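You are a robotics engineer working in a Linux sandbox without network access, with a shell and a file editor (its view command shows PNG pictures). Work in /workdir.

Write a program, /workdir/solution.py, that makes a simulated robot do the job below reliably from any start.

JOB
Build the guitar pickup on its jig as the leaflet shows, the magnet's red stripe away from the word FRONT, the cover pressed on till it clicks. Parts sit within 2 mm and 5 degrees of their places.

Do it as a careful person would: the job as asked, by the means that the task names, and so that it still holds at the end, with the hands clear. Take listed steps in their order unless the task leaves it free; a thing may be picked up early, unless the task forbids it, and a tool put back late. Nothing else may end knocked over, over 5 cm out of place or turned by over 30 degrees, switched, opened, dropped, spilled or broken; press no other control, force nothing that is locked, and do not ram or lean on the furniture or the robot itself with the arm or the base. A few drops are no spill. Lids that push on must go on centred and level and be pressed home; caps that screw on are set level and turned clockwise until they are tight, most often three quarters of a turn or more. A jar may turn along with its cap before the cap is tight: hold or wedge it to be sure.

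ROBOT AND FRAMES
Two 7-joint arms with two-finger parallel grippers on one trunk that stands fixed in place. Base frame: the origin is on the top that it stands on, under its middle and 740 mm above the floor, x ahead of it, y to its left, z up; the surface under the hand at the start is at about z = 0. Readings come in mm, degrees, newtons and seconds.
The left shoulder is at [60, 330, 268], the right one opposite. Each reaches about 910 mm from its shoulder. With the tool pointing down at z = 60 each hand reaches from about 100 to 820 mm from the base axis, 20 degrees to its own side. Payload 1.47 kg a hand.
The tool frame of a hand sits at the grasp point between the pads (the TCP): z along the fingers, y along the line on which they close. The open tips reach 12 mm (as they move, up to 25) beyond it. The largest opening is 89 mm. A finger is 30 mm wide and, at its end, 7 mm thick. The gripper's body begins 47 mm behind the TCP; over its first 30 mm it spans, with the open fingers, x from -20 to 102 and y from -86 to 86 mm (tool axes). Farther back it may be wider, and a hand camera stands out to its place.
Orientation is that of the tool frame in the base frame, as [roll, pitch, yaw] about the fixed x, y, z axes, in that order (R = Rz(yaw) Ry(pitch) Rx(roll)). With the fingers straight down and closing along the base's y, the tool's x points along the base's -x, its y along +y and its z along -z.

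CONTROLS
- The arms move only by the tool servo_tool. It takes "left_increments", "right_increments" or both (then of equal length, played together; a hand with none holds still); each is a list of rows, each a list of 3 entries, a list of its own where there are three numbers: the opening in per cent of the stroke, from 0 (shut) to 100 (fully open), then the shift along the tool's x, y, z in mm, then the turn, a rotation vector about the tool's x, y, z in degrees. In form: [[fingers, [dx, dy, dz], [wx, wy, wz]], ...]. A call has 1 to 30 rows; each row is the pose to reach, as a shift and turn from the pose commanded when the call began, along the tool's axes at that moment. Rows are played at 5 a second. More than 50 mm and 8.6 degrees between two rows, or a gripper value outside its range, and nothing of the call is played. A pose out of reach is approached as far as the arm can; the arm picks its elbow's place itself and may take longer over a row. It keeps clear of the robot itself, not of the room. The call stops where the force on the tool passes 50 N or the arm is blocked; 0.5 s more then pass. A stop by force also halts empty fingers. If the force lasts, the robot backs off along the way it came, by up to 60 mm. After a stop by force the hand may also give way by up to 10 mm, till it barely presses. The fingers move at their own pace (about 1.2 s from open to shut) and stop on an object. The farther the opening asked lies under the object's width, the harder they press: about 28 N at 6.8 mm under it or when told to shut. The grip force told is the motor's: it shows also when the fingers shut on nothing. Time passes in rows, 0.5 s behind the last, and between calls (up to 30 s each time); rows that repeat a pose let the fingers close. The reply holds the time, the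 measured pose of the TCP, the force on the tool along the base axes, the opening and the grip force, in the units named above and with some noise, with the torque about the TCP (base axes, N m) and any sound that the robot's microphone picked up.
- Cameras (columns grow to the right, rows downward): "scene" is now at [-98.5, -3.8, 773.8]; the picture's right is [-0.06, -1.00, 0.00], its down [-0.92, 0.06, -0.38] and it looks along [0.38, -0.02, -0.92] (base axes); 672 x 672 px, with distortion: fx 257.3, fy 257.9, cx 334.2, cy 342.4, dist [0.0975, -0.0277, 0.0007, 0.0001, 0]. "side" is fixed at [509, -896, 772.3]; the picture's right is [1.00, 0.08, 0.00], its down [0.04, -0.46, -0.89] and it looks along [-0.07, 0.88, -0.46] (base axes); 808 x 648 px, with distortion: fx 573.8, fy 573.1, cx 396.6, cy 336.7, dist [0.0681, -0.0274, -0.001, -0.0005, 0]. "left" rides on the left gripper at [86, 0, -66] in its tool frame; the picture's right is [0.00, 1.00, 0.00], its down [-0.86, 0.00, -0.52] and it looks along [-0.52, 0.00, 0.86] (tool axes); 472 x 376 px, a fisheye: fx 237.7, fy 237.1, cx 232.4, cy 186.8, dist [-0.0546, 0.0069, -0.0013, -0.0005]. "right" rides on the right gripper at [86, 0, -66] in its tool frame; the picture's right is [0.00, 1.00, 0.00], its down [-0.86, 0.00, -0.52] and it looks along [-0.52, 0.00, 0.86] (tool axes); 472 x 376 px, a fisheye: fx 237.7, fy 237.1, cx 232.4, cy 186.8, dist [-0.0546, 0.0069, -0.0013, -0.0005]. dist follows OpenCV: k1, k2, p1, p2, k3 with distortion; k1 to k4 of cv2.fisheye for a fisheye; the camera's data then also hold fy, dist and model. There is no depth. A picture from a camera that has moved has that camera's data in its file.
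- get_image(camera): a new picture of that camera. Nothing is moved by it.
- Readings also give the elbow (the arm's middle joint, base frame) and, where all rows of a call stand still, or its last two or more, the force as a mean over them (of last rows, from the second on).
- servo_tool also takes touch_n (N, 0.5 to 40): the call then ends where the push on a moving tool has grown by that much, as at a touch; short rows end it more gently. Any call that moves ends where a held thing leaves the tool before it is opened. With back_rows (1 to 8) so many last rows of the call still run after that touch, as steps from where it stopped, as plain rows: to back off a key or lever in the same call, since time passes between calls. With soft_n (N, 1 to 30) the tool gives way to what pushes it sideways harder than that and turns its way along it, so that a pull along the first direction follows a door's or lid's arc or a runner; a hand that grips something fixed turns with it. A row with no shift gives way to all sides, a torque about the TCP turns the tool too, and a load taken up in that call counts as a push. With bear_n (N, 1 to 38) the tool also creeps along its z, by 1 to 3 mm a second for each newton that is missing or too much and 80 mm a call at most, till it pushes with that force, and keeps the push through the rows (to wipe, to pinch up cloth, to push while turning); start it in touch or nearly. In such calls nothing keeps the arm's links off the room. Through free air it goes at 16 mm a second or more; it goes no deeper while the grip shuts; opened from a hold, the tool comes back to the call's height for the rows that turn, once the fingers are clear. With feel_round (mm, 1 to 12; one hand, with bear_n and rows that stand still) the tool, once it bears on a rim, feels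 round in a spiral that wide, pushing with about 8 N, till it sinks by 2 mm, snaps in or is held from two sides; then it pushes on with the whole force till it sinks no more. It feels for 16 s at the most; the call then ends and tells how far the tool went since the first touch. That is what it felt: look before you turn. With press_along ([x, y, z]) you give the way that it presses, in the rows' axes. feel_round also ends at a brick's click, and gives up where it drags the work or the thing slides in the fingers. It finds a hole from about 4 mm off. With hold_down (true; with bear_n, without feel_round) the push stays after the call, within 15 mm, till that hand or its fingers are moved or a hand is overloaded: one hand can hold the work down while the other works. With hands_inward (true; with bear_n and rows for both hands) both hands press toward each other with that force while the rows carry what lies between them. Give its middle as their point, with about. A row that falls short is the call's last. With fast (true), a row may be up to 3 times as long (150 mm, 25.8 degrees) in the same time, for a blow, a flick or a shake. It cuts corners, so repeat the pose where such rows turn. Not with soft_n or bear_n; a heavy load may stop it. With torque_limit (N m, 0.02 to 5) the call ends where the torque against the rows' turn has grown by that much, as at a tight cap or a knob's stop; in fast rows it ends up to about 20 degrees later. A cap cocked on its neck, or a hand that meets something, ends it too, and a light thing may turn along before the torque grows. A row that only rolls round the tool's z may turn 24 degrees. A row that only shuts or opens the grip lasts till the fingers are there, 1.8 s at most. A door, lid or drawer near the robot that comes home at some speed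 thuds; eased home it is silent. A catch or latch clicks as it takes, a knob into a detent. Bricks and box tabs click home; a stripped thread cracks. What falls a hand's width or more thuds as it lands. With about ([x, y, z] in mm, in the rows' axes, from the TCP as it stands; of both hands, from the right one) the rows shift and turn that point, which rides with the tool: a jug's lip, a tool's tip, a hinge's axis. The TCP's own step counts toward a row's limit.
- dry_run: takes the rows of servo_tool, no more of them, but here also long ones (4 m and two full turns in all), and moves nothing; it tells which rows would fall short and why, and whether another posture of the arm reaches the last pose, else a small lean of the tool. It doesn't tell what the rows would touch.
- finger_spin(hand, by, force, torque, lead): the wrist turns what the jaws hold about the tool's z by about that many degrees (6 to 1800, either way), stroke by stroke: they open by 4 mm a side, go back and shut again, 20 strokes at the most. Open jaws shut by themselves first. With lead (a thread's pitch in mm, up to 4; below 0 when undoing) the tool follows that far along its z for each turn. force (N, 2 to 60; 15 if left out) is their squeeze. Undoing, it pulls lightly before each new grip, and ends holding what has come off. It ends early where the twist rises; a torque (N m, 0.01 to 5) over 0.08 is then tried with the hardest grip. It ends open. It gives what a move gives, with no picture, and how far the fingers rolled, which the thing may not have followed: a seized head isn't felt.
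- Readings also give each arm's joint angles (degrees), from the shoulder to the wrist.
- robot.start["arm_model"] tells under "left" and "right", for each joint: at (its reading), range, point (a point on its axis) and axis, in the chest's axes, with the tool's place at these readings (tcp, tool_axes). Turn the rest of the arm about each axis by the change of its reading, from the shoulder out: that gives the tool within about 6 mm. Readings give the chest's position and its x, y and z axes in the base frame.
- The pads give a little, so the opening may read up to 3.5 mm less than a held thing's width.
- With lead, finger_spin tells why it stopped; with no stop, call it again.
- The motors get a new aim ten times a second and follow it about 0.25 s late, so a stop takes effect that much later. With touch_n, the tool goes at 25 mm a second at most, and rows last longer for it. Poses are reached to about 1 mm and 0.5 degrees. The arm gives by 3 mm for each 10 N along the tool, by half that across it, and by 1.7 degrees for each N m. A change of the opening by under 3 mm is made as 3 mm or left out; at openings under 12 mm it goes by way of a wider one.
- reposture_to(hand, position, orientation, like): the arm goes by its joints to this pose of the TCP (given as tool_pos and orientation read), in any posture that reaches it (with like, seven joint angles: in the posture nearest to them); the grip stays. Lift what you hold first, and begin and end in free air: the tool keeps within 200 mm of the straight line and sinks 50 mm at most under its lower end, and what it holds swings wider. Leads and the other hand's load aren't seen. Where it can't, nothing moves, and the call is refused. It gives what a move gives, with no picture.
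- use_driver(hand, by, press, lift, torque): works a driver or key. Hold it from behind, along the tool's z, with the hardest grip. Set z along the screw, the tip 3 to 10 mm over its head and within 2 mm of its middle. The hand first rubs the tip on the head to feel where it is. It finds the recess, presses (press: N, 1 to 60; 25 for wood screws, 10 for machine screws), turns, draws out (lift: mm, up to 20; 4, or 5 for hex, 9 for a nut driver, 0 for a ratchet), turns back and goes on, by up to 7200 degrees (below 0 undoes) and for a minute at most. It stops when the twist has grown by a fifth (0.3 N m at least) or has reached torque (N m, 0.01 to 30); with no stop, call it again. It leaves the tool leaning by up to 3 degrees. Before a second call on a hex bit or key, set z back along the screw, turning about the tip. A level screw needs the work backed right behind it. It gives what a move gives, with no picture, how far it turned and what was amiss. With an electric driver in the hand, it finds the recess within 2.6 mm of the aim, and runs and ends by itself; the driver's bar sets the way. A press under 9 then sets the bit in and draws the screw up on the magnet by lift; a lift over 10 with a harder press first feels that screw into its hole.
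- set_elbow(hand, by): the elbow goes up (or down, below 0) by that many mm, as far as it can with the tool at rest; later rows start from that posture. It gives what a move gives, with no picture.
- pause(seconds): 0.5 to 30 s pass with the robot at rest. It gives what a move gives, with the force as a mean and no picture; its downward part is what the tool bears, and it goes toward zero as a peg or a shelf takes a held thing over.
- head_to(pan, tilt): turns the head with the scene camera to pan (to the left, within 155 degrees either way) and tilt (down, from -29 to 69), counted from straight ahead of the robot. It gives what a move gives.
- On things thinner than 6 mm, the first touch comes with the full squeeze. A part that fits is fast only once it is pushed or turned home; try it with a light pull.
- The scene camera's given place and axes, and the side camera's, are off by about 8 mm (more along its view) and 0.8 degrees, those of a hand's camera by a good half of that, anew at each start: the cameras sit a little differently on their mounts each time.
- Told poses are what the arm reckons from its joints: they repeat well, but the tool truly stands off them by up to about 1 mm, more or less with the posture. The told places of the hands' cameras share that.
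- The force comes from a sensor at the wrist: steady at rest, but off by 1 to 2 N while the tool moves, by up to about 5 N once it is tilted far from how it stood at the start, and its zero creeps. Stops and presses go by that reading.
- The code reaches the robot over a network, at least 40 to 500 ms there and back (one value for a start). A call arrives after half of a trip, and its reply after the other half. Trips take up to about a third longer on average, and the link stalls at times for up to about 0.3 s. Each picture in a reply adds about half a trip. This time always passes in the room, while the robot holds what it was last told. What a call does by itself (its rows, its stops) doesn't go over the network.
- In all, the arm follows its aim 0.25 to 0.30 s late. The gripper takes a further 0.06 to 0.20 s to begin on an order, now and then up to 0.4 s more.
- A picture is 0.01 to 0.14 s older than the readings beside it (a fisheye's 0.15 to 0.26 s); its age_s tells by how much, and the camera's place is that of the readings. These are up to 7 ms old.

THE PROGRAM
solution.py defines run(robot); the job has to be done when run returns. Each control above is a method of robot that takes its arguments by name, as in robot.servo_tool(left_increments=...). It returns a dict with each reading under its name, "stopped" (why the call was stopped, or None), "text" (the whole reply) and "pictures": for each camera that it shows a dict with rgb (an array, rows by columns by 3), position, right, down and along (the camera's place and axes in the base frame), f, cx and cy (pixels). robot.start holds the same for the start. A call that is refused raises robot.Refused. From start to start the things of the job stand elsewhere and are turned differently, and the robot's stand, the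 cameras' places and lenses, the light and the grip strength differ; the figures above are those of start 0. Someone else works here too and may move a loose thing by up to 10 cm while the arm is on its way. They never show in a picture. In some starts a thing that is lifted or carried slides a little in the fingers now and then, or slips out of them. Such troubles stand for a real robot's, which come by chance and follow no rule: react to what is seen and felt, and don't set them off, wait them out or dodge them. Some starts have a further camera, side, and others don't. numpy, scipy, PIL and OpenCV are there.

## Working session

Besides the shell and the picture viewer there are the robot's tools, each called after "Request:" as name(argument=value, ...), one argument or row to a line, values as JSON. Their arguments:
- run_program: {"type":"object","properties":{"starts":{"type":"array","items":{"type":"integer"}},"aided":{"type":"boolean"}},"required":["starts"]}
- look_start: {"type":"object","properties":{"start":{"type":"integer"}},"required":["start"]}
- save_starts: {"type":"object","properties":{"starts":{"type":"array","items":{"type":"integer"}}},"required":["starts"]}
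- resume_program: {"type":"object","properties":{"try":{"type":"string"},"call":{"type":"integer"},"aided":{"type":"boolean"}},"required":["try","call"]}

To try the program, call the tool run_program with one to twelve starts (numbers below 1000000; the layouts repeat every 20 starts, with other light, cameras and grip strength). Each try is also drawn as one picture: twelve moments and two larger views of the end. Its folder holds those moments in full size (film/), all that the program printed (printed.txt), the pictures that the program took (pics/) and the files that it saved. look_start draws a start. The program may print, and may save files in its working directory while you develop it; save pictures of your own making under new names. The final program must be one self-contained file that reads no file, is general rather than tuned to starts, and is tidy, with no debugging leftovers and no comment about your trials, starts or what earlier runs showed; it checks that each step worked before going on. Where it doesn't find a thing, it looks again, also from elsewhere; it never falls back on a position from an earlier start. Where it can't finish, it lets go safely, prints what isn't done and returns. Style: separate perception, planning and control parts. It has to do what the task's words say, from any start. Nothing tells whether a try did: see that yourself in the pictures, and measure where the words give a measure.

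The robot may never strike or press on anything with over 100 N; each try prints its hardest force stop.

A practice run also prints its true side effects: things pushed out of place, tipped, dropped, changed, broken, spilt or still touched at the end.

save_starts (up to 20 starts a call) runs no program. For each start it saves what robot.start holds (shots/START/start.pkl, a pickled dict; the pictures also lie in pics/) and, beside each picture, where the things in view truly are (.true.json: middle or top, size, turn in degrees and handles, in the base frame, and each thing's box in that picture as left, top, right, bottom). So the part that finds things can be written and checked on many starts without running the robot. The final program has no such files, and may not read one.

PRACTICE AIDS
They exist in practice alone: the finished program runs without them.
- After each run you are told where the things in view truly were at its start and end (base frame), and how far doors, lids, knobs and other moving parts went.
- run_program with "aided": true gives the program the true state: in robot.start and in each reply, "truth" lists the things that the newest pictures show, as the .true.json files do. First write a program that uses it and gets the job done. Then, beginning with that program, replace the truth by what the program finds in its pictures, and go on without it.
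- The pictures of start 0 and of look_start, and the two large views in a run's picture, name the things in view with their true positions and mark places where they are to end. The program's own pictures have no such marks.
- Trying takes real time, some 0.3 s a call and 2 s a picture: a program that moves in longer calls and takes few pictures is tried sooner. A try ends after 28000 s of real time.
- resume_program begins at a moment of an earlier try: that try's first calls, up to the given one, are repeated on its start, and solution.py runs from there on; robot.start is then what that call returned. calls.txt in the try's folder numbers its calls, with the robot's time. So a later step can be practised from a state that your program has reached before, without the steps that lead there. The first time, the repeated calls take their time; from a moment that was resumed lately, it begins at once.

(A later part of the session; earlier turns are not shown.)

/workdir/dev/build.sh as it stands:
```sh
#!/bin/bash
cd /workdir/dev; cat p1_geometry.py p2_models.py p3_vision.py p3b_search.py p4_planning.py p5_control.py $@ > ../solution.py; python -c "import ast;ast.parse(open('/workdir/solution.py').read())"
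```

```bash
cd /workdir/dev && ./build.sh && awk 'length>120' ../solution.py | wc -l && python -m pyflakes ../solution.py 2>&1 | head; wc ../solution.py; sed -n 1,400p ../solution.py
```

```text
0
python3.13: No module named pyflakes
 1863 10795 88762 ../solution.py
"""Builds a guitar pickup on its jig: baseplate, magnet, two bobbins and the cover.

The parts are found and measured by fitting their shapes to the edges in the pictures of the hand
cameras, which are calibrated on the jig. Lengths are in mm and angles in degrees; a pose is a 4 x 4 matrix.
"""
import itertools
import math
from dataclasses import dataclass, field, replace
from functools import cached_property

import cv2
import numpy as np
from numpy.linalg import inv, norm
from scipy.spatial.transform import Rotation


class Trouble(Exception):
    """A step did not go as planned."""


class Unseen(Trouble):
    """A part could not be found or measured."""

    def __init__(self, part):
        super().__init__(f"the {part.name} cannot be made out")
        self.part = part


# ======================================================================================== geometry

def frame(rotation, position):
    pose = np.eye(4)
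    pose[:3, :3], pose[:3, 3] = rotation, position
    return pose


def twist(x=0.0, y=0.0, z=0.0, rx=0.0, ry=0.0, rz=0.0):
    """The pose with this shift and this rotation vector."""
    return frame(cv2.Rodrigues(np.radians([float(rx), ry, rz]))[0], [x, y, z])


def untwist(pose):
    return np.r_[pose[:3, 3], Rotation.from_matrix(pose[:3, :3]).as_rotvec(degrees=True)]


def apply(pose, points):
    """The points carried by a pose, or by each of a stack of poses."""
    return points @ pose[..., :3, :3].swapaxes(-1, -2) + (pose[:3, 3] if pose.ndim == 2 else pose[:, None, :3, 3])


def wrap(angle):
    return (angle + 180.0) % 360.0 - 180.0


def heading(pose):
    return math.degrees(math.atan2(pose[1, 0], pose[0, 0]))


def roll(pose):
    return math.degrees(math.atan2(pose[2, 1], pose[2, 2]))


def tilt(pose):
    """The angle between a pose's z axis and straight up."""
    return math.degrees(math.acos(np.clip(pose[2, 2], -1, 1)))


def angle_between(a, b):
    return math.degrees(math.atan2(norm(np.cross(a, b)), a @ b))


def gap(a, b):
    """Distance and angle between two poses."""
    change = untwist(inv(a) @ b)
    return norm(change[:3]), norm(change[3:])


def pointing_down(x, y, z, yaw):
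    """The tool pose with the fingers straight down and the camera standing out towards yaw."""
    return twist(x, y, z, rz=yaw) @ twist(rx=180)


def corners(boxes):
    """The corner points of boxes that are each given by their lowest and highest corner."""
    return np.array([point for box in np.reshape(boxes, (-1, 2, 3)) for point in itertools.product(*box.T)])


def level_grid(x, y, z):
    return np.stack(np.broadcast_arrays(x[:, None], y, float(z)), -1)


def rectangle(length, width, x=0.0, y=0.0):
    return np.array([[-1, -1], [1, -1], [1, 1], [-1, 1]]) * [length / 2, width / 2] + [x, y]


def rounded(length, width, radius, steps, x=0.0, y=0.0):
    centres = rectangle(length - 2 * radius, width - 2 * radius, x, y)
    angles = np.radians(180 + 90 * np.arange(4)[:, None] + np.linspace(0, 90, steps + 1))
    outline = (centres[:, None] + radius * np.stack([np.cos(angles), np.sin(angles)], -1)).reshape(-1, 2)
    return outline[norm(outline - np.roll(outline, 1, 0), axis=1) > 1e-6]


def circle(radius, x, y):
    return rounded(2 * radius, 2 * radius, radius, 2, x, y)


class Shape:
    """A rigid thing made of upright convex prisms, with sample points along its edges and on its colours."""

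    UP = np.array([0.0, 0.0, 1.0])

    def __init__(self, spacing=1.2):
        self.spacing = spacing
        self.solids, self.boxes, self.patches = [], np.zeros((0, 2, 3)), {}
        self.points, self.tangents = np.zeros((0, 3)), np.zeros((0, 3))
        self.faces, self.crease = np.zeros((0, 2, 3)), np.zeros(0, bool)

    @property
    def bounds(self):
        return np.array([self.boxes[:, 0].min(0), self.boxes[:, 1].max(0)])

    @property
    def middle(self):
        return self.bounds.mean(0)

    @cached_property
    def surface(self):
        return np.vstack([self.points[::3], *(patch[:, 0] for patch in self.patches.values())])

    def paint(self, colour, xs, ys, zs, face):
        """Notes the colour at a grid of points on a face."""
        patch = np.array([[point, face] for point in itertools.product(xs, ys, zs)], float)
        self.patches[colour] = np.vstack([self.patches.get(colour, patch[:0]), patch])

    def edge(self, start, end, faces, crease):
        """Adds an edge between two faces; unless it is a crease it only shows as an outline."""
        length = norm(end - start)
        count = max(1, round(length / self.spacing))
        along = (np.arange(count)[:, None] + 0.5) / count
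        self.points = np.vstack([self.points, start + along * (end - start)])
        self.tangents = np.vstack([self.tangents, np.tile((end - start) / length, (count, 1))])
        self.faces = np.vstack([self.faces, np.tile(faces, (count, 1, 1))])
        self.crease = np.r_[self.crease, [crease] * count]

    @staticmethod
    def outward(outline):
        step = np.roll(outline, -1, 0) - outline
        return np.c_[step[:, 1], -step[:, 0], np.zeros(len(step))] / norm(step, axis=1)[:, None]

    def rim(self, outline, z, face, crease=False, sides=None):
        sides = self.outward(outline) if sides is None else np.broadcast_to(sides, (len(outline), 3))
        for start, end, side in zip(outline, np.roll(outline, -1, 0), sides):
            self.edge(np.r_[start, z], np.r_[end, z], [face, side], crease)

    def mark(self, outline, z, face=UP):
        self.rim(outline, z, face, True, face)

    def solid(self, outline, low, high):
        sides = self.outward(outline)
        self.solids.append((np.vstack([sides, self.UP, -self.UP]), np.r_[(sides[:, :2] * outline).sum(1), high, -low]))
        self.boxes = np.vstack([self.boxes, [[[*outline.min(0), low], [*outline.max(0), high]]]])

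    def prism(self, outline, low, high, crease=False):
        self.solid(outline, low, high)
        self.rim(outline, high, self.UP, crease)
        self.rim(outline, low, -self.UP, crease)
        if high - low > 3:
            self.uprights(outline, low, high)

    def uprights(self, outline, low, high):
        sides = self.outward(outline)
        for corner, before, after in zip(outline, np.roll(sides, 1, 0), sides):
            self.edge(np.r_[corner, low + 0.7], np.r_[corner, high - 0.7], [before, after], False)

    def holds(self, point, margin):
        """Whether a point, given in the shape's own frame, lies within a margin of it."""
        return any((normals @ point < offsets + margin).all() for normals, offsets in self.solids)

    def hides(self, points, eye):
        """Which of the points this shape hides from the eye; all in the shape's own frame."""
        hidden = np.zeros(len(points), bool)
        for normals, offsets in self.solids:
            rate = (eye - points) @ normals.T
            cross = (offsets - 0.08 - points @ normals.T) / np.where(rate == 0, 1e-9, rate)
            hidden |= np.where(rate < 0, cross, 0).max(1) < np.where(rate >= 0, cross, 1).min(1)
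        return hidden

    def showing(self, eye):
        """Which edge points show from the eye."""
        facing = ((eye - self.points)[:, None] * self.faces).sum(2) > 0
        shown = np.where(self.crease, facing.any(1), facing[:, 0] != facing[:, 1])
        shown[shown] = ~self.hides(self.points[shown], eye)
        return shown


# ======================================================================================== the things
# Each frame has x along the thing, z up and its origin under the middle. The jig's FRONT is at its -y.

BOARD_TOP = 9.0
MAGNET_REST = twist(-140, 45, BOARD_TOP + 8)
JIG_BODY, JIG_PAD = 18.0, 26.0
PLATE_TOP, SPACER_TOP, PIN_TOP = 9.3, 14.2, 21.4
PIN_X, PIN_Y = 19.2, 7.9
BOBBIN_TOP = 10.6
LEAFLET_SLOPE = 33.0
FULL_OPENING = 88.9
CAMERA = np.array([86.0, 0.0, -66.0])
SIGNS = (-1, 1)
UP = Shape.UP
ALONG = (-20, -10, 0, 10, 20)

# Mean and spread of log green, log red/green and log green/blue, with the grey board as the unit.
COLOURS = {
    "wood": ((0.10, 0.22, 0.31), (0.42, 0.05, 0.13)),
    "red": ((-0.95, 1.40, 0.25), (0.45, 0.35, 0.35)),
    "black": ((-1.70, 0.00, 0.00), (0.70, 0.20, 0.30)),
    "ferrite": ((-1.25, -0.01, -0.09), (0.55, 0.10, 0.12)),
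    "copper": ((-1.30, 0.85, 1.20), (0.80, 0.25, 0.60)),
    "cream": ((0.38, 0.11, 0.21), (0.40, 0.05, 0.09)),
    "gold": ((-0.40, 0.27, 1.75), (0.60, 0.12, 0.50)),
}


def board_shape():
    shape = Shape(6.0)
    shape.solid(rectangle(420, 220), 0, BOARD_TOP)
    shape.solid(rectangle(36, 8, *MAGNET_REST[:2, 3]), BOARD_TOP, MAGNET_REST[2, 3])
    shape.mark(rectangle(420, 220), BOARD_TOP)
    return shape


def jig_shape():
    shape = Shape(2.5)
    shape.prism(rectangle(129.4, 79.2), 0.25, JIG_BODY - 1.1, crease=True)
    shape.solid(rectangle(48, 26.2), JIG_BODY - 1.1, JIG_PAD - 0.6)
    shape.rim(rectangle(48, 26.2), JIG_PAD - 0.6, UP, crease=True)
    shape.boxes[:, 1, 2] = JIG_BODY, JIG_PAD
    return shape


def leaflet_shape(width):
    shape = Shape()
    shape.solid(rectangle(width + 30, 40, 0, 14), -20, 320)
    return shape


def baseplate_shape():
    shape = Shape()
    shape.prism(rounded(59.9, 31.9, 2.5, 2), 8, PLATE_TOP)
    for end in SIGNS:
        shape.prism(rectangle(13, 12, 35.95 * end), 0, 1.2)
        shape.solid(rectangle(1.2, 12, 29.4 * end), 0, PLATE_TOP)
        shape.solid(rectangle(1.6, 10, 26.6 * end), PLATE_TOP, PLATE_TOP + 3)
        for side in SIGNS:
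            shape.prism(rectangle(13.05, 8.8, 20.5 * end, 10.2 * side), PLATE_TOP, SPACER_TOP, crease=True)
            shape.prism(circle(1.1, PIN_X * end, PIN_Y * side), SPACER_TOP, PIN_TOP - 1.4)
            shape.paint("wood", (16 * end, 24 * end), (8 * side, 12 * side), [SPACER_TOP], UP)
            shape.paint("wood", (17 * end, 24 * end), [14.6 * side], [SPACER_TOP - 2.2], (0, side, 0))
    return shape


def magnet_shape():
    shape = Shape()
    shape.prism(rectangle(49.7, 10.3), 0.1, 4.6)
    shape.edge(np.array([-23.7, 0.5, 4.6]), np.array([23.7, 0.5, 4.6]), [UP, UP], True)
    shape.paint("red", ALONG, [2.8], [4.6], UP)
    shape.paint("ferrite", ALONG, [-2.6], [4.6], UP)
    shape.paint("ferrite", ALONG, (-2.6, 2.6), [0.1], -UP)
    for side in SIGNS:
        shape.paint("ferrite", ALONG, [5.15 * side], [2.2], (0, side, 0))
    return shape


def bobbin_shape(colour):
    shape = Shape()
    flange, coil = rounded(58, 15.1, 7.55, 6), rounded(56.2, 13.3, 6.65, 6)
    shape.prism(flange, 0, 1.3)
    shape.prism(coil, 1.3, BOBBIN_TOP - 1)
    shape.prism(flange, BOBBIN_TOP - 1, BOBBIN_TOP)
    for pole in range(6):
        shape.mark(circle(2.4, 9.6 * (pole - 2.5), 0), BOBBIN_TOP + 0.4)
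    shape.paint(colour, ALONG, (-4.8, 4.8), [BOBBIN_TOP], UP)
    shape.paint(colour, ALONG, (-4.8, 4.8), [0], -UP)
    for side in SIGNS:
        shape.paint("copper", ALONG, [6.65 * side], [5.4], (0, side, 0))
    return shape


def cover_shape():
    shape = Shape(1.5)
    outside, inside, window = rounded(63.6, 35.6, 3.3, 3), rounded(61.1, 32.9, 2, 2), rounded(55.2, 26.3, 3, 3)
    shape.rim(outside, 18.3, UP)
    shape.rim(outside, 0.2, -UP)
    shape.uprights(outside, 0, 18.5)
    shape.rim(window, 18.75, UP, True, -Shape.outward(window))
    shape.rim(inside, 0, -UP, False, -Shape.outward(inside))
    for side in SIGNS:
        shape.solid(rectangle(59, 1.2, 0, 17.1 * side), 0.3, 18.3)
        shape.solid(rectangle(1, 31, 31.2 * side, 0), 0.3, 18.3)
        shape.solid(rectangle(59, 4.4, 0, 15.4 * side), 17.6, 18.3)
        shape.solid(rectangle(4, 31, 29.6 * side, 0), 17.6, 18.3)
        shape.paint("gold", ALONG, [15.4 * side], [18.7], UP)
        shape.paint("gold", ALONG, [17.8 * side], (5, 13), (0, side, 0))
        shape.paint("gold", [31.8 * side], (-8, 8), (5, 13), (side, 0, 0))
    return shape


def tip_reach(opening):
    """How far the finger tips lie beyond the TCP; they swing on an arc as they close."""
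    return math.sqrt(52.0 ** 2 - (opening / 2 - 10) ** 2) - 26.5


def hand_boxes(opening):
    """The hand as boxes (low corner, high corner) in the tool frame."""
    tip, pad = tip_reach(opening), opening / 2
    boxes = [((-26, -58, -80), (26, 58, -47)), ((-39, -58, -125), (39, 58, -80)), ((-45, -45, -290), (45, 45, -125)),
             ((-63, -20, -122), (-39, 20, -78)), ((66, -17, -100), (103, 17, -55)), ((39, -7, -125), (70, 7, -85))]
    finger = [((-15, pad, tip - 44), (15, pad + 7, tip)), ((-9, pad + 7, tip - 44), (9, pad + 15, tip - 10)),
              ((-15, pad, -47), (15, pad + 26, tip - 40)), ((-9, pad, -85), (9, max(62, pad + 42), -42))]
    for (x0, y0, z0), (x1, y1, z1) in finger:
        boxes += [((x0, y0, z0), (x1, y1, z1)), ((x0, -y1, z0), (x1, -y0, z1))]
    return np.array(boxes, float)


def hand_shape(opening, margin=1.0):
    """What of the hand can hide things from its own camera."""
    shape = Shape()
    for low, high in hand_boxes(opening):
        if high[0] < 40:
            shape.solid(rectangle(*(high - low + 2 * margin)[:2], *(high + low)[:2] / 2), low[2], high[2] + margin)
    return shape


@dataclass
class Grip:
    """A way to pinch a part, at a height and a place along it; sense turns the closing line from the part's y."""
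    sense: np.ndarray
    width: float
    height: float
    depths: tuple
    shifts: tuple = (0, -6, 6, -12, 12)
    place: float = 0.0

    def tool(self, flip, depth, shift, lean=0.0):
        """The tool in the part's frame, with the tips depth past the pinch and shifted along the pads."""
        pinch = twist(self.place, 0, self.height) @ self.sense @ twist(ry=lean)
        return pinch @ pointing_down(shift, 0, tip_reach(self.width) - depth, flip)

    def at(self, *places):
        return [replace(self, place=place) for place in places]


@dataclass(eq=False)
class Part:
    """A part with its seat on the baseplate (that of the baseplate is on the jig).

    It meets its guides entry above the seat, and has passed their tips when it is less than slack above it.
    It sits right if it is seen within the tolerance (shift and turn) of its seat.
    """
    name: str
    shape: Shape
    seat: np.ndarray
    entry: float
    slack: float
    fitting_grips: list
    other_grips: list
    turns: tuple = (0, 180)
    tolerance: tuple = (1.9, 1.9, 2.4, 9, 2.5, 3.5)


BOARD, JIG = board_shape(), jig_shape()
ACROSS, ENDWISE, FACEWISE = twist(), twist(rz=90), twist(rx=90)
BOBBIN_GRIPS = [Grip(ACROSS, 15.1, 5.3, (3.5, 2)), Grip(ENDWISE, 58, 5.3, (3, 0), (0, -10, 10, -13, 13)),
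                *Grip(ACROSS, 15.1, 5.3, (3.5, 2)).at(-9, 9, -18, 18),
                *Grip(FACEWISE, 11.4, 5.7, (3.5, 0, -2.5)).at(0, -9, 9, -18, 18)]
BASEPLATE = Part("baseplate", baseplate_shape(), twist(z=JIG_BODY), 9, 2.5,
                 [Grip(ACROSS, 31.9, 8.6, (4.6, 3))],
                 [Grip(ENDWISE, 60, 8.6, (4.6, 3)), *Grip(ACROSS, 31.9, 8.6, (4.6, 3)).at(-18, 18),
                  *Grip(ACROSS, 30.5, 12.5, (2.5, 1)).at(-22, 22), Grip(ENDWISE, 84.9, 0.6, (4, 2))])
MAGNET = Part("magnet", magnet_shape(), twist(z=PLATE_TOP), 12.5, 4.65,
              [Grip(ACROSS, 10.3, 2.4, (1.2,), (0,))],
              [Grip(ACROSS, 10.3, 2.4, (3, 1.2, 0.4)), Grip(ENDWISE, 49.7, 2.4, (3, 1.2), (0, -6, 6, -12, 12, -14, 14)),
               *Grip(ACROSS, 10.3, 2.4, (3, 1.2, 0.4)).at(-9, 9, -16, 16, -22, 22),
               *Grip(FACEWISE, 4.8, 2.4, (3, 0, -2)).at(0, -9, 9, -18, 18)],
              (0,), (1.8, 1.5, 1.3, 9, 2.1, 3))
BLACK = Part("black bobbin", bobbin_shape("black"), twist(0, -PIN_Y, SPACER_TOP), 7.5, 3.5,
             [Grip(ENDWISE, 58, 5.3, (3, 1, -1), (0, -4, 4, -7, 7))], BOBBIN_GRIPS)
CREAM = Part("cream bobbin", bobbin_shape("cream"), twist(0, PIN_Y, SPACER_TOP), 11, 3.5,
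             [Grip(ENDWISE, 58, 5.3, (3, 1, -1), (5, -5, 8, -8))], BOBBIN_GRIPS)
COVER = Part("cover", cover_shape(), twist(z=7.9), 17.5, 3.5,
             [Grip(ACROSS, 35.6, 12, (5, 2), (0, -6, 6)), Grip(ENDWISE, 63.6, 12, (5, 2), (0,))],
             [*Grip(ACROSS, 35.6, 12, (5, 0)).at(0, -18, 18), Grip(ENDWISE, 63.6, 12, (5, 0)),
              *Grip(FACEWISE, 18.7, 9.3, (0, -8)).at(0, -18, 18)])
PARTS = (BASEPLATE, MAGNET, BLACK, CREAM, COVER)
TWINS = {BLACK: CREAM, CREAM: BLACK}

MAST = np.array([[(-100, -25, 0), (52, 25, 55)], [(-100, -43, 0), (44, 43, 55)], [(-100, -51, 0), (25, 51, 55)],
                 [(-100, -28, 55), (78, 28, 100)], [(-100, -22, 100), (30, 22, 700)]], float)
TABLE = np.array([[(-500, -900, -100), (900, 900, 0)]], float)
```

```bash
cd /workdir/dev && sed -n 400,760p ../solution.py
```

```text
# ======================================================================================== perception

@dataclass
class Eye:
    """What the calibration finds for a hand: its camera's pose on the tool, the arm's offset and the look of grey."""
    mount: np.ndarray
    shift: np.ndarray = field(default_factory=twist)
    grey: np.ndarray = field(default_factory=lambda: np.full(3, 130.0))


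def camera_pose(picture):
    axes = np.column_stack([picture["right"], picture["down"], picture["along"]])
    return frame(Rotation.from_matrix(axes).as_matrix(), picture["position"])


class View:
    """One picture of a hand's fisheye camera, with the told pose of the tool and its opening at that time."""

    def __init__(self, picture, eye, told, opening):
        self.image = picture["rgb"].astype(np.float32)
        self.focal = np.array([picture["f"], picture.get("fy", picture["f"])])
        self.centre = np.array([picture["cx"], picture["cy"]])
        self.lens = [*picture["dist"][3::-1], 1.0]
        self.eye, self.told, self.hand = eye, told, hand_shape(opening)

    @property
    def tool(self):
        return self.eye.shift @ self.told

    @property
    def camera(self):
        return self.tool @ self.eye.mount

    def balance(self, grey):
        """Takes this colour as the camera's grey from now on."""
        self.eye.grey = grey
        vars(self).pop("tones", None)

    @property
    def shades(self):
        return np.sqrt(self.image / self.eye.grey).astype(np.float32)

    @cached_property
    def tones(self):
        logs = np.log(self.image / self.eye.grey + 0.04).astype(np.float32)
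        return np.dstack([logs[..., 1], logs[..., 0] - logs[..., 1], logs[..., 1] - logs[..., 2]])

    @cached_property
    def tints(self):
        """For each colour, how like it each pixel is."""
        return {name: np.exp(-0.5 * (((self.tones - mean) / spread) ** 2).sum(2)).astype(np.float32)
                for name, (mean, spread) in COLOURS.items()}

    @cached_property
    def ridges(self):
        """Edge strength times the cosine and sine of twice the edge's direction, at three blurs."""
        soft = cv2.GaussianBlur(260 * self.shades, None, 0.6)
        dx, dy = cv2.Sobel(soft, -1, 1, 0, scale=1 / 8), cv2.Sobel(soft, -1, 0, 1, scale=1 / 8)
        doubled = np.dstack([(dx * dx - dy * dy).sum(2), 2 * (dx * dy).sum(2)])
        doubled /= norm(doubled, axis=2, keepdims=True) + 200
        zoom = 1.6 if self.camera[2, 3] < 185 else 1.0
        return [cv2.GaussianBlur(doubled, None, blur) for blur in (0.7, 1.2 * zoom, 2 * zoom)]

    def pixels(self, points):
        """Pixels of points given in the camera's frame."""
        radius = np.hypot(points[..., 0], points[..., 1]) + 1e-9
        ray = np.minimum(np.arctan2(radius, points[..., 2]), 1.5)
        bent = ray * np.polyval(self.lens, ray * ray)
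        return points[..., :2] * (bent / radius)[..., None] * self.focal + self.centre

    def project(self, points):
        return self.pixels(apply(inv(self.camera), points))

    def facing(self, pose):
        """The cosine of the angle under which the camera looks at a pose's top."""
        eye = apply(inv(pose), self.camera[:3, 3])
        return eye[2] / norm(eye)

    def sample(self, pixels, image=None):
        pixels = np.atleast_3d(pixels.T).T.astype(np.float32)
        return cv2.remap(self.image if image is None else image, pixels[..., 0], pixels[..., 1], cv2.INTER_CUBIC)

    def sees(self, points, others=()):
        """Which points lie in the picture, hidden neither by the hand nor by the other (shape, pose) pairs."""
        pixels = self.project(points)
        seen = (pixels > 4).all(1) & (pixels < np.array(self.image.shape[1::-1]) - 5).all(1)
        seen &= norm(pixels - self.centre, axis=1) < 0.97 * self.focal[0]
        for shape, pose in [*others, (self.hand, self.tool)]:
            seen[seen] = ~shape.hides(apply(inv(pose), points[seen]), apply(inv(pose), self.camera[:3, 3]))
        return seen

    def ground(self, image, grid, others=()):
        """An image of this view laid out on a grid of points, and where it shows."""
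        seen = self.sees(grid.reshape(-1, 3), others).reshape(grid.shape[:2])
        return self.sample(self.project(grid), image), seen

    def outline(self, shape, pose, others=()):
        """The shape's edge points that show: their indices, pixels and normals in the picture."""
        index = np.flatnonzero(shape.showing(apply(inv(pose), self.camera[:3, 3])))
        index = index[self.sees(apply(pose, shape.points[index]), others)]
        pixels = self.project(apply(pose, shape.points[index]))
        along = self.project(apply(pose, shape.points[index] + 0.1 * shape.tangents[index])) - pixels
        return index, pixels, along[:, ::-1] * [-1, 1] / (norm(along, axis=1)[:, None] + 1e-9)

    def edges(self, shape, pose, reach, others=()):
        """Looks up to reach pixels across each showing edge point for the picture's edge."""
        index, pixels, normals = self.outline(shape, pose, others)
        if not len(index):
            return Edges(index, pixels, normals, np.zeros(0), np.zeros(0))
        steps = np.arange(-reach - 1, reach + 1.01, 0.5)
        across = pixels[:, None] + steps[:, None] * normals[:, None]
        along = (normals[:, ::-1] * [1, -1])[:, None]
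        profile = sum(self.sample(across + side * along) for side in (-1, 0, 1)) / 3
        slope = norm(profile[:, 2:] - profile[:, :-2], axis=2)
        before, here, after, steps = slope[:, :-2], slope[:, 1:-1], slope[:, 2:], steps[2:-2]
        merit = np.where((here >= before) & (here > after) & (here > 6), np.sqrt(here), 0)
        merit = merit * np.exp(-(steps / reach) ** 2)
        best = np.arange(len(index)), merit.argmax(1)
        bend = np.minimum(before[best] - 2 * here[best] + after[best], -1e-6)
        offset = steps[best[1]] + np.clip(0.25 * (before[best] - after[best]) / bend, -0.25, 0.25)
        weight = np.where(merit[best] > 0, np.minimum(here[best] / 25, 1), 0)
        return Edges(index, pixels + offset[:, None] * normals, normals, offset, weight)


@dataclass
class Edges:
    """Edges found in a picture for the points of a shape."""
    index: np.ndarray
    pixels: np.ndarray
    normals: np.ndarray
    offset: np.ndarray
    weight: np.ndarray

    def misfit(self, view, shape, in_camera):
        return ((view.pixels(apply(in_camera, shape.points[self.index])) - self.pixels) * self.normals).sum(1)


def solve(misfit, weight, guess, spread, reach):
    """Robust least squares for parameters that are expected within spread of zero."""
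    prior = np.asarray(spread, float) ** -2
    for _ in range(3):
        error = misfit(guess)
        slope = np.stack([(misfit(guess + 0.01 * unit) - error) / 0.01 for unit in np.eye(len(guess))], 1)
        trusted = slope * (weight / (1 + (error / max(reach / 4, 0.45)) ** 2))[:, None]
        guess = guess - np.linalg.solve(trusted.T @ slope + np.diag(prior), trusted.T @ error + prior * guess)
    return guess


def refine(shape, pose, views, spread, reaches=(4, 3, 2, 2, 1.5), others=(), axes=None):
    """The pose near the given one at which the shape's edges best match those in the views.

    The spread tells how far it may shift and turn along its own axes, or along those of another pose.
    """
    pivot = pose if axes is None else frame(axes[:3, :3], apply(pose, shape.middle))
    local, change = inv(pivot) @ pose, np.zeros(6)
    for reach in reaches:
        found = [view.edges(shape, pivot @ twist(*change) @ local, reach, others) for view in views]
        in_cameras = [inv(view.camera) @ pivot for view in views]

        def misfit(trial):
            moved = twist(*trial) @ local
            return np.concatenate([e.misfit(v, shape, c @ moved) for e, v, c in zip(found, views, in_cameras)])

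        change = solve(misfit, np.concatenate([e.weight for e in found]), change, spread, reach)
    return pivot @ twist(*change) @ local


def agreement(shape, pose, view, others=()):
    """The share of the shape's showing edge points that lie on an edge of the picture."""
    found = view.edges(shape, pose, 2.5, others)
    return float(((abs(found.offset) < 0.9) & (found.weight > 0)).sum() / max(len(found.index), 30))


def fit_mount(shape, pose, views, start):
    """The camera's mount and the shape's told pose, both near the given ones, that fit the views; and how well."""
    spread = [20, 20, 0.01, 0.3, 0.3, 5] + [8, 8, 12, 1, 1, 1]
    eye, change = views[0].eye, np.zeros(12)
    eye.mount = start
    for reach in (20, 17, 14, 12, 9, 7, 5, 4, 3, 2, 2, 1.5):
        found = [view.edges(shape, pose @ twist(*change[:6]), reach) for view in views]

        def misfit(trial):
            moved, mount = pose @ twist(*trial[:6]), start @ twist(*trial[6:])
            return np.concatenate([e.misfit(v, shape, inv(v.told @ mount) @ moved) for e, v in zip(found, views)])

        change = solve(misfit, np.concatenate([e.weight for e in found]), change, spread, reach)
        eye.mount = start @ twist(*change[6:])
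    pose = pose @ twist(*change[:6])
    return np.mean([agreement(shape, pose, view) for view in views]), eye.mount, pose

LEVEL = (3, 3, 0.01, 0.01, 0.01, 3)


def first(entry):
    return entry[0]


def blue_blocks(view):
    """The rough poses of the blue patches in a view that have about the jig's size."""
    x, y = np.arange(60.0, 520, 2), np.arange(-330.0, 330, 2)
    tones, seen = view.ground(view.tones, level_grid(x, y, BOARD_TOP + JIG_BODY / 2))
    blue = (seen & (tones[..., 1] < -0.35) & (tones[..., 2] < -0.15)).astype(np.uint8)
    for contour in cv2.findContours(blue, cv2.RETR_EXTERNAL, cv2.CHAIN_APPROX_NONE)[0]:
        (column, row), (across, along), angle = cv2.minAreaRect(contour)
        if 50 < max(across, along) < 90 and 30 < min(across, along) < 65:
            yield twist(x[0] + 2 * row, y[0] + 2 * column, BOARD_TOP, rz=90 * (across > along) - angle)


def find_jig(views):
    """The jig is the blue block whose edges fit best; its FRONT is the long side with the white letters."""
    best, found = 0.45, None
    for view in views:
        for pose in blue_blocks(view):
            pose = refine(JIG, pose, [view], [10, 10, 0.01, 0.01, 0.01, 8], (8, 6, 4, 3, 2, 2))
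            if agreement(JIG, pose, view) > best:
                best = agreement(JIG, pose, view)
                found = max(pose, pose @ twist(rz=180), key=lambda turned: lettering(view, turned))
    return found


def calibrate(jig, views):
    """Finds how the camera sits on its mount, and the told pose of the jig at a known height; or None.

    A first guess comes from the way in which the blue block seems to go round as the tool turns.
    """
    eye = views[0].eye
    sightings = [(view.told[:2, :2], (pose - jig)[:2, 3]) for view in views for pose in blue_blocks(view)]
    sightings = [(turn, off) for turn, off in sightings if norm(off) < 60]
    starts = [(jig, eye.mount)]
    if len(sightings) > 2:
        slopes = np.vstack([np.c_[np.eye(2), -turn] for turn, _ in sightings])
        shifts = np.linalg.lstsq(slopes, np.concatenate([off for _, off in sightings]), rcond=None)[0]
        starts.append((twist(*shifts[:2]) @ jig, twist(*shifts[2:]) @ eye.mount))
    edges, eye.mount, told = max((fit_mount(JIG, pose, views, mount) for pose, mount in starts), key=first)
    return told if edges > 0.72 else None


def lettering(view, jig):
    band = np.array([(x, y, JIG_BODY - 1) for x in range(-30, 31, 2) for y in range(-35, -20, 2)])
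    return view.sample(view.project(apply(jig, band)))[..., 0].mean()


def board_grey(view, jig):
    """The colour that the grey board around the jig has in this camera."""
    x, y = jig[0, 3] + np.arange(-80, 80, 4.0), jig[1, 3] + np.arange(-170, 170, 4.0)
    image, seen = view.ground(view.image, level_grid(x, y, BOARD_TOP), [(JIG, jig)])
    return np.median(image[seen], 0)


def find_board(views, jig):
    start = twist(*jig[:2, 3], jig[2, 3] - BOARD_TOP, rz=heading(jig))
    return refine(BOARD, start, views, [30, 30, 0.01, 0.01, 0.01, 5], (12, 8, 5, 3, 2), [(JIG, jig)])


def find_leaflet(views, board):
    """The leaflet's shape and pose, from the line where paper follows wood; or None."""
    x, y = np.arange(board[0, 3] + 118, 640, 3), np.arange(-450.0, 450, 3)
    foot = []
    for view in views:
        tones, seen = view.ground(view.tones, level_grid(x, y, 0))
        paper = (seen & (tones[..., 1] < 0.17) & (tones[..., 0] > -0.8)).astype(np.uint8)
        paper = cv2.morphologyEx(paper, cv2.MORPH_OPEN, np.ones((3, 15), np.uint8))
        foot += [(x[row], y[column]) for column, row in enumerate(paper.argmax(0)) if row > 1 and seen[row - 2, column]]
    if len(foot) < 40:
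        return None
    foot = np.array(foot)
    lines = [(slope, offset) for slope in np.arange(-0.5, 0.5, 0.01) for offset in np.arange(x[0] - 80, x[-1], 2)]
    on_line = max((abs(foot[:, 0] - slope * foot[:, 1] - offset) < 3 for slope, offset in lines), key=np.sum)
    slope, offset = np.polyfit(foot[on_line, 1], foot[on_line, 0], 1)
    right, left = np.percentile(foot[on_line, 1], [0.5, 99.5])
    middle = (right + left) / 2
    pose = twist(slope * middle + offset, middle, rz=-90 - math.degrees(math.atan(slope)))
    return leaflet_shape(left - right), pose @ twist(rx=-LEAFLET_SLOPE)


def likeness(view, shape, pose, poses, blur, others):
    """How well edges and colours of the picture fit each of the poses, which all lie near the given one."""
    in_camera = inv(view.camera) @ poses
    showing = view.outline(shape, pose, others)[0]
    if len(showing) < 12:
        return np.zeros(len(poses))
    index = showing[::len(showing) // 130 + 1]
    pixels = view.pixels(apply(in_camera, shape.points[index]))
    x, y = np.moveaxis(view.pixels(apply(in_camera, shape.points[index] + 0.1 * shape.tangents[index])) - pixels, 2, 0)
    ridge = view.sample(pixels, view.ridges[blur])
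    fit = ((y * y - x * x) * ridge[..., 0] - 2 * x * y * ridge[..., 1]) / (x * x + y * y + 1e-9)
    edges = (fit.mean(1) - (0.17, 0.12, 0.08)[blur]) * 2.5 * len(showing) / len(shape.points)
    return edges + 0.5 * colouring(view, shape, pose, poses, others)


def colouring(view, shape, pose, poses, others=()):
    """How well the shape's colours show where each of the poses would put them."""
    eye, found = apply(inv(pose), view.camera[:3, 3]), [np.zeros((len(poses), 1))]
    for colour, patch in shape.patches.items():
        points, faces = patch[:, 0], patch[:, 1]
        shown = ((eye - points) * faces).sum(1) > 0.3 * norm(eye - points, axis=1)
        shown &= ~shape.hides(points, eye) & view.sees(apply(pose, points), others)
        if shown.any():
            found.append(view.sample(view.project(apply(poses, points[shown])), view.tints[colour]))
    return np.hstack(found).mean(1)


def floor_under(points, supports):
    """The height, under each point, of the table and the (shape, pose) pairs that lie on it."""
    floor = np.zeros(points.shape[:-1])
    for support, pose in supports:
        local = apply(inv(pose), points)
        for low, high in support.boxes:
            over = ((local[..., :2] > low[:2] + 1.2) & (local[..., :2] < high[:2] - 1.2)).all(-1)
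            floor = np.maximum(floor, over * (pose[2, 3] + high[2]))
    return floor


def hover(shape, poses, supports):
    """How high the shape floats over its supports in each pose."""
    points = apply(poses, shape.surface)
    return (points[..., 2] - floor_under(points, supports)).min(1)


def ends_show(shape, pose, views, others):
    """The share of the edge points at the shape's worse end that lie on edges in the views."""
    found = [view.edges(shape, pose, 2.5, others) for view in views]
    along = np.concatenate([shape.points[edges.index, 0] for edges in found]) / shape.bounds[1, 0]
    hits = np.concatenate([(abs(edges.offset) < 1.2) * edges.weight for edges in found])
    return min((hits[end * along > 0.95].sum() + 2) / ((end * along > 0.95).sum() + 4) for end in SIGNS)


def flips(shape, pose):
    """The four poses in which a shape fills the same box."""
    centre = twist(*shape.middle)
    return [pose @ centre @ twist(rx=face) @ twist(rz=yaw) @ inv(centre) for face in (0, 180) for yaw in (0, 180)]


class Search:
    """Looks in some views for the pose of a shape that rests on the supports, among other things that may hide it."""

    COARSE = ((1, 2), (1, 2), (0.7, 2))
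    FINE = ((0.5, 1), (0.35, 1), (0.25, 1), (0.15, 1))

    def __init__(self, shape, views, supports, others):
        self.shape, self.views, self.supports, self.others = shape, views, supports, others
        self.centre, self.random = twist(*shape.middle), np.random.default_rng(0)

    def best(self, pose, poses, blur):
        """The best of some poses near the given one, with its merit; low and resting poses are the likelier ones."""
        height = hover(self.shape, poses, self.supports)
        poses[:, 2, 3] -= np.minimum(height + 0.5, 0)
        merit = np.mean([likeness(view, self.shape, pose, poses, blur, self.others) for view in self.views], 0)
        merit -= 0.002 * (poses @ self.centre)[:, 2, 3] + 0.02 * np.clip(height - 1.5, 0, 4)
        return merit.max(), poses[merit.argmax()]

    def polish(self, pose, spread):
        pose = refine(self.shape, pose, self.views, spread, (2, 2, 1.5), self.others)
        return self.best(pose, pose[None].copy(), 0)

    def climb(self, pose, stages=COARSE + FINE):
        for size, blur in stages:
            steps = self.random.normal(size=(160, 6)) * size * [2, 2, 3, 10, 4, 5]
            steps *= self.random.random(steps.shape) < 0.6
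            steps[0] = 0
```

```bash
cd /workdir/dev && sed -n 760,1065p ../solution.py
```

```text
            steps[0] = 0
            turns = np.tile(np.eye(4), (len(steps), 1, 1))
            turns[:, :3, :3] = Rotation.from_rotvec(steps[:, 3:], degrees=True).as_matrix()
            poses = pose @ self.centre @ turns @ inv(self.centre)
            poses[:, :3, 3] += steps[:, :3]
            pose = self.best(pose, poses, blur)[1]
        return self.polish(pose, [2, 2, 2, 5, 5, 5])

    def around(self, point, radius):
        """The best pose, on any of the long faces, with its middle near the point; and its merit."""
        steps = np.linspace(-radius, radius, 11)
        shifts, starts = np.array([twist(x, y) for x in steps for y in steps]), []
        for face in (0, 90, 180, 270):
            tried = []
            for yaw in range(0, 180, 12):
                poses = shifts @ twist(*point[:2], rz=yaw) @ twist(rx=face) @ inv(self.centre)
                poses[:, 2, 3] -= hover(self.shape, poses, self.supports)
                tried.append(self.best(poses[len(poses) // 2].copy(), poses, 2))
            starts += [pose for _, pose in sorted(tried, key=first, reverse=True)[:1 if face else 3]]
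        best = max(map(self.climb, starts), key=first)[1]
        return max(map(self.climb, flips(self.shape, best)), key=first)

    def flat(self, pose):
        """The pose laid level on its nearest face, and down on its support if that is near; and whether it is."""
        level = twist(*(pose @ self.centre)[:3, 3], rz=heading(pose))
        flat = level @ twist(rx=90 * round(roll(pose) / 90)) @ inv(self.centre)
        height = hover(self.shape, flat[None], self.supports)[0]
        down = abs(height) < 2.5
        return twist(z=-height * down) @ flat, down

    def settle(self, pose):
        """The best of the poses that differ from this one by a little roll; a level one is preferred."""
        starts = [pose @ self.centre @ twist(rx=turn) @ inv(self.centre) for turn in (-16, 0, 16)]
        merit, pose = max((self.climb(start, self.FINE) for start in (*starts, self.flat(pose)[0])), key=first)
        flat, down = self.flat(pose)
        flat_merit, flat = self.polish(flat, [2, 2, 0.01 if down else 2, 0.01, 0.01, 3])
        level = gap(pose, flat)[1] < 10 and flat_merit > merit - (0.16 if down else 0.08)
        return (flat_merit, flat) if level else (merit, pose)


def poles_up(pose, views):
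    """A bobbin's pose, turned over if it is the other flange that has the poles."""
    turned, vote = pose @ twist(z=BOBBIN_TOP, rx=180), 0.0
    poles = np.array([(x, 0, BOBBIN_TOP) for x in (-14.4, -4.8, 4.8, 14.4)])
    ring = np.c_[circle(1, 0, 0), np.zeros(8)]
    for view, (sign, guess) in itertools.product(views, ((1, pose), (-1, turned))):
        if view.facing(guess) > 0.3 and view.sees(apply(guess, poles)).all():
            rings = [apply(guess, poles)[:, None] + radius * ring @ guess[:3, :3].T for radius in (1.2, 4.4)]
            on, beside = (view.sample(view.project(points), view.shades) for points in rings)
            contrast = np.median(np.sqrt(((on - np.median(beside, 1, keepdims=True)) ** 2).mean((1, 2))))
            vote += sign * view.facing(guess) * (min(contrast, 0.15) - 0.075)
    return pose if vote >= 0 else turned


def stripe_contrast(pose, views):
    """How much redder the top of a magnet at this pose shows on the stripe's half than on the other."""
    stripe, contrasts = MAGNET.shape.patches["red"][:, 0], []
    for view in views:
        if view.facing(pose) > 0.3:
            red, plain = (view.sample(view.project(apply(pose, stripe * [1, side, 1])), view.tones) for side in (1, -1))
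            contrasts.append((red - plain)[..., 1].mean())
    return np.mean(contrasts) if contrasts else 0.0


def stripe_shows(pose, views):
    return stripe_contrast(pose, views) > 0.5


def stripe_up(pose, views):
    """A magnet's pose, turned so that it has its stripe where the views show one, or else where they cannot."""
    poses = flips(MAGNET.shape, pose)
    striped = max(poses, key=lambda flip: stripe_contrast(flip, views))
    hidden = min(poses, key=lambda flip: max(view.facing(flip) for view in views))
    return striped if stripe_contrast(striped, views) > 0.17 else hidden


def evidence(shape, views, grid, others):
    """How much something in the shape's colours stands out at each point of a grid."""
    total, cover = 0.0, 0.7
    for view in views:
        image, seen = view.ground(view.image, grid, others)
        backdrop = cv2.medianBlur(np.clip(image, 0, 255).astype(np.uint8), 25).astype(float)
        odd = np.clip(norm(image - backdrop, axis=2) / (0.15 * norm(backdrop, axis=2) + 8) - 1, 0, 1)
        tints = np.dstack([view.sample(view.project(grid), view.tints[colour]) for colour in shape.patches])
        total, cover = total + np.maximum(tints, 0) * (odd * seen)[..., None], cover + seen
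    return (np.atleast_3d(cv2.GaussianBlur(total / cover[..., None], None, 6)) + 0.002).prod(2)


class Scene:
    """What is known of where the things are."""

    def __init__(self):
        self.jig = self.board = None
        self.room, self.loose, self.fitted = [], {}, {}
        self.refuted = {part: [] for part in PARTS}
        self.order = [MAGNET, COVER, CREAM, BASEPLATE, BLACK]

    def lost(self):
        """The parts whose places are not known, in the order in which to look for them."""
        return [part for part in self.order if part not in self.loose and part not in self.fitted]

    def doubt(self, part):
        """Forgets the loose parts, as this one may have been taken for another; it is now the first to look for."""
        self.loose, self.refuted = {}, {other: [] for other in PARTS}
        self.order.sort(key=lambda other: other is not part)

    def pose(self, part):
        return self.jig @ self.fitted[part] if part in self.fitted else self.loose[part]

    def middle(self, part):
        return apply(self.pose(part), part.shape.middle)

    def seat(self, part):
        return self.jig @ part.seat if part is BASEPLATE else self.pose(BASEPLATE) @ part.seat

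    def things(self, but=None):
        parts = [part for part in (*self.fitted, *self.loose) if part is not but]
        return [(JIG, self.jig), *self.room, *((part.shape, self.pose(part)) for part in parts)]

    def supports(self, but=None):
        fitted = [(part.shape, self.pose(part)) for part in self.fitted if part is not but]
        return [(BOARD, self.board), (JIG, self.jig), *fitted]

    def search(self, part, views):
        return Search(part.shape, views, self.supports(part), self.things(part))

    def shows(self, part, pose, view):
        return agreement(part.shape, pose, view, self.things(part))

    def move_jig(self, pose):
        """Takes a new measure of the jig; the board is one piece with it."""
        self.jig, self.board = pose, pose @ inv(self.jig) @ self.board

    def sight_room(self, views):
        self.board = find_board(views, self.jig)
        leaflet = find_leaflet(views, self.board)
        self.room = [leaflet] if leaflet else self.room

    def spots(self, part, views, near):
        """The places at which the part may lie, the likeliest first."""
        grid = level_grid(np.arange(40.0, 560, 3), np.arange(-360.0, 360, 3), 0)
        grid[..., 2] = floor_under(grid, self.supports(part)) + 6
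        chance = evidence(part.shape, views, grid, self.things())
        if near is not None:
            chance *= 0.05 + np.exp(-(norm((grid - near)[..., :2], axis=2) / 110) ** 2)
        for place in self.refuted[part]:
            chance[norm((grid - place)[..., :2], axis=2) < 25] *= 0.3
        for _ in range(5):
            spot = grid.reshape(-1, 3)[chance.argmax()]
            chance[norm((grid - spot)[..., :2], axis=2) < 35] = -1
            yield spot

    def twin_tints(self, part, pose, views):
        """How well the colours at a bobbin's pose would suit the other bobbin."""
        if part not in TWINS:
            return 0.0
        return np.mean([colouring(view, TWINS[part].shape, pose, pose[None], self.things(part)) for view in views])

    def credible(self, part, pose, views):
        """Whether it is the part that shows at this pose, and not a shadow or the side of another part."""
        middle, others = apply(pose, part.shape.middle), self.things(part)
        if any(other.shape.holds(apply(inv(at), middle), 1) for other, at in self.loose.items() if other is not part):
            return False
        if part is MAGNET:
            if ends_show(part.shape, pose, views, others) < (0.42 if stripe_shows(pose, views) else 0.58):
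                return False
        tints = [colouring(view, part.shape, pose, pose[None], others) for view in views]
        return np.max(tints) > 0.14 and self.twin_tints(part, pose, views) < np.mean(tints) + 0.07

    def seek(self, part, views, near=None):
        """Looks for a loose part all over the views, and tells whether it was found."""
        self.loose.pop(part, None)
        best = -math.inf
        for spot in list(self.spots(part, views, near)):
            patch = spot + np.c_[rectangle(30, 30), np.zeros(4)]
            nearest = sorted(views, key=lambda view: norm(view.camera[:3, 3] - spot) / (0.05 + view.sees(patch).mean()))
            merit, pose = self.search(part, nearest[:3]).around(spot, 20)
            merit -= 0.06 * sum(norm(apply(pose, part.shape.middle) - place) < 25 for place in self.refuted[part])
            rank = merit - 0.3 * self.twin_tints(part, pose, nearest[:3])
            if merit > 0.25 and rank > best and self.credible(part, pose, nearest[:3]):
                best, self.loose[part] = rank, pose
            if best > 0.42:
                break
        return part in self.loose

    def measure(self, part, views):
        """Measures a loose part in close views, and tells whether it lies about where it was expected."""
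        search = self.search(part, views)
        pose = max(search.around(self.middle(part), 12), search.climb(self.loose[part]), key=first)[1]
        if part is MAGNET or part in TWINS:
            pose = (stripe_up if part is MAGNET else poles_up)(pose, views)
        merit, pose = search.settle(pose)
        edges = [self.shows(part, pose, view) for view in views]
        if merit < 0.28 or np.mean(edges) < 0.56 or min(edges) < 0.3 or not self.credible(part, pose, views):
            self.refuted[part].append(self.middle(part))
            return False
        self.loose[part] = pose
        return True

    def confirm(self, part, view):
        """Corrects a loose part's place on its support from one more view, and tells whether it is still there."""
        if len(view.outline(part.shape, self.loose[part], self.things(part))[0]) < 25:
            return True
        pose = refine(part.shape, self.loose[part], [view], LEVEL, (5, 4, 3, 2, 1.5), self.things(part), twist())
        if self.shows(part, pose, view) < 0.4 or gap(pose, self.loose[part])[0] > 4:
            return False
        self.loose[part] = pose
        return True

    def sight_jig(self, views, others=()):
        self.move_jig(refine(JIG, self.jig, views, LEVEL, (4, 3, 2, 1.5), [*self.things()[1:], *others]))

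    def missing(self, view):
        """The loose parts that ought to show in the view but do not."""
        gone = []
        for part, pose in self.loose.items():
            box = apply(pose, corners(part.shape.bounds))
            if view.sees(box, self.things(part)).all() and norm(view.camera[:3, 3] - pose[:3, 3]) < 300:
                nearby = refine(part.shape, pose, [view], [2, 2, 0.5, 2, 2, 3], (3, 2, 2), self.things(part))
                if likeness(view, part.shape, nearby, nearby[None], 0, self.things(part))[0] < 0.15:
                    gone.append(part)
        return gone

    def on_jig(self, part):
        return part in self.loose and norm((self.middle(part) - self.jig[:3, 3])[:2]) < 70

    def gone(self, part, views):
        """Whether a fitted part ought to show in some close views but does not."""
        shape, pose, others = part.shape, self.pose(part), self.things(part)
        if all(len(view.outline(shape, pose, others)[0]) <= 0.6 * len(view.outline(shape, pose)[0]) for view in views):
            return False
        pose = refine(shape, pose, views, [1, 1, 1, 3, 1, 1], (2, 2, 1.5), others)
        return max(self.shows(part, pose, view) for view in views) < 0.58

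    def audit(self, views):
        """Counts a fitted part that is gone as loose again, and those after it too; tells whether all was in place."""
        lost = list(itertools.dropwhile(lambda part: not self.gone(part, views), self.fitted))
        for part in lost:
            self.loosen(part)
        return not lost

    def loosen(self, part):
        self.loose[part] = self.pose(part)
        self.fitted.pop(part, None)

    def near_seat(self, part):
        gaps = [gap(self.loose[part], self.seat(part) @ twist(rz=turn)) for turn in part.turns]
        return any(shift < 5 and turn < 12 for shift, turn in gaps)

    def offset(self, part, views):
        """How a part lies off its seat (shift and turn) in close views, or None if it does not show there."""
        self.loosen(part)
        self.sight_jig(views, [(part.shape, self.seat(part))])
        seat, others = self.seat(part), self.things(part)
        pose = refine(part.shape, seat, views, [2, 2, 2, 3, 3, 3], (4, 3, 2, 2, 1.5), others)
        tints = np.mean([colouring(view, part.shape, pose, pose[None], others) for view in views])
        edges = np.mean([self.shows(part, pose, view) for view in views])
        if edges < 0.55 or tints < 0.08 or part is MAGNET and not stripe_shows(pose, views):
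            return None
        return untwist(inv(seat) @ pose)

    def note_fitted(self, part, views):
        pose = refine(part.shape, self.seat(part), views, LEVEL, (3, 2, 2, 1.5), self.things(part))
        self.fitted[part] = inv(self.jig) @ pose
        del self.loose[part]


class Load:
    """A part between the fingers, and its pose in the tool frame as the hand's camera follows it."""

    SIDEWAYS = (2, 1, 0.01, 0.2, 0.5, 3)
    ANY_WAY = (1, 1, 2, 1, 2, 3)

    def __init__(self, part, pose, view):
        self.part, self.pose = part, inv(view.tool) @ pose
        self.pose = self.fit(view, self.SIDEWAYS, (4, 3, 2, 1.5))[1]
        self.unbound = self.fit(view, self.ANY_WAY, (2, 2, 1.5))[1]

    def fit(self, view, spread, reaches, start=None):
        start = view.tool @ (self.pose if start is None else start)
        pose = refine(self.part.shape, start, [view], spread, reaches, axes=view.tool)
        return agreement(self.part.shape, pose, view), inv(view.tool) @ pose

    def follow(self, view):
        """Notes how the part has slid since the last view; tells whether it was recognised."""
        edges, pose = self.fit(view, self.SIDEWAYS, (3, 2, 1.5))
        shift, turn = gap(pose, self.pose)
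        if edges > 0.45 and shift < 0.6 and turn < 1.2:
            return True
        starts = [twist(x, 0, z) @ self.unbound @ twist(0, 0, 0, *self.pose[1, :3] * pitch)
                  for x, z, pitch in itertools.product((-3, 0, 3), (0, 3, 6), (-8, 0, 8))]
        fits = [self.fit(view, self.ANY_WAY, (4, 3, 2, 2, 1.5), start) for start in starts]
        edges, unbound = max(fits, key=lambda fit: fit[0] - 0.015 * self.oddness(fit[1]))
        self.pose, self.unbound = unbound @ inv(self.unbound) @ self.pose, unbound
        return edges > 0.45

    def oddness(self, pose):
        """How unlikely a slide to this pose is: small ones, and those out of the fingers, are the likelier."""
        ahead, _, out = apply(pose, self.part.shape.middle) - apply(self.unbound, self.part.shape.middle)
        return abs(ahead) + max(-out, 0.4 * out) + 0.4 * gap(pose, self.unbound)[1]

    @property
    def box(self):
        points = apply(self.pose, corners(self.part.shape.bounds))
        return np.array([[points.min(0), points.max(0)]])
```

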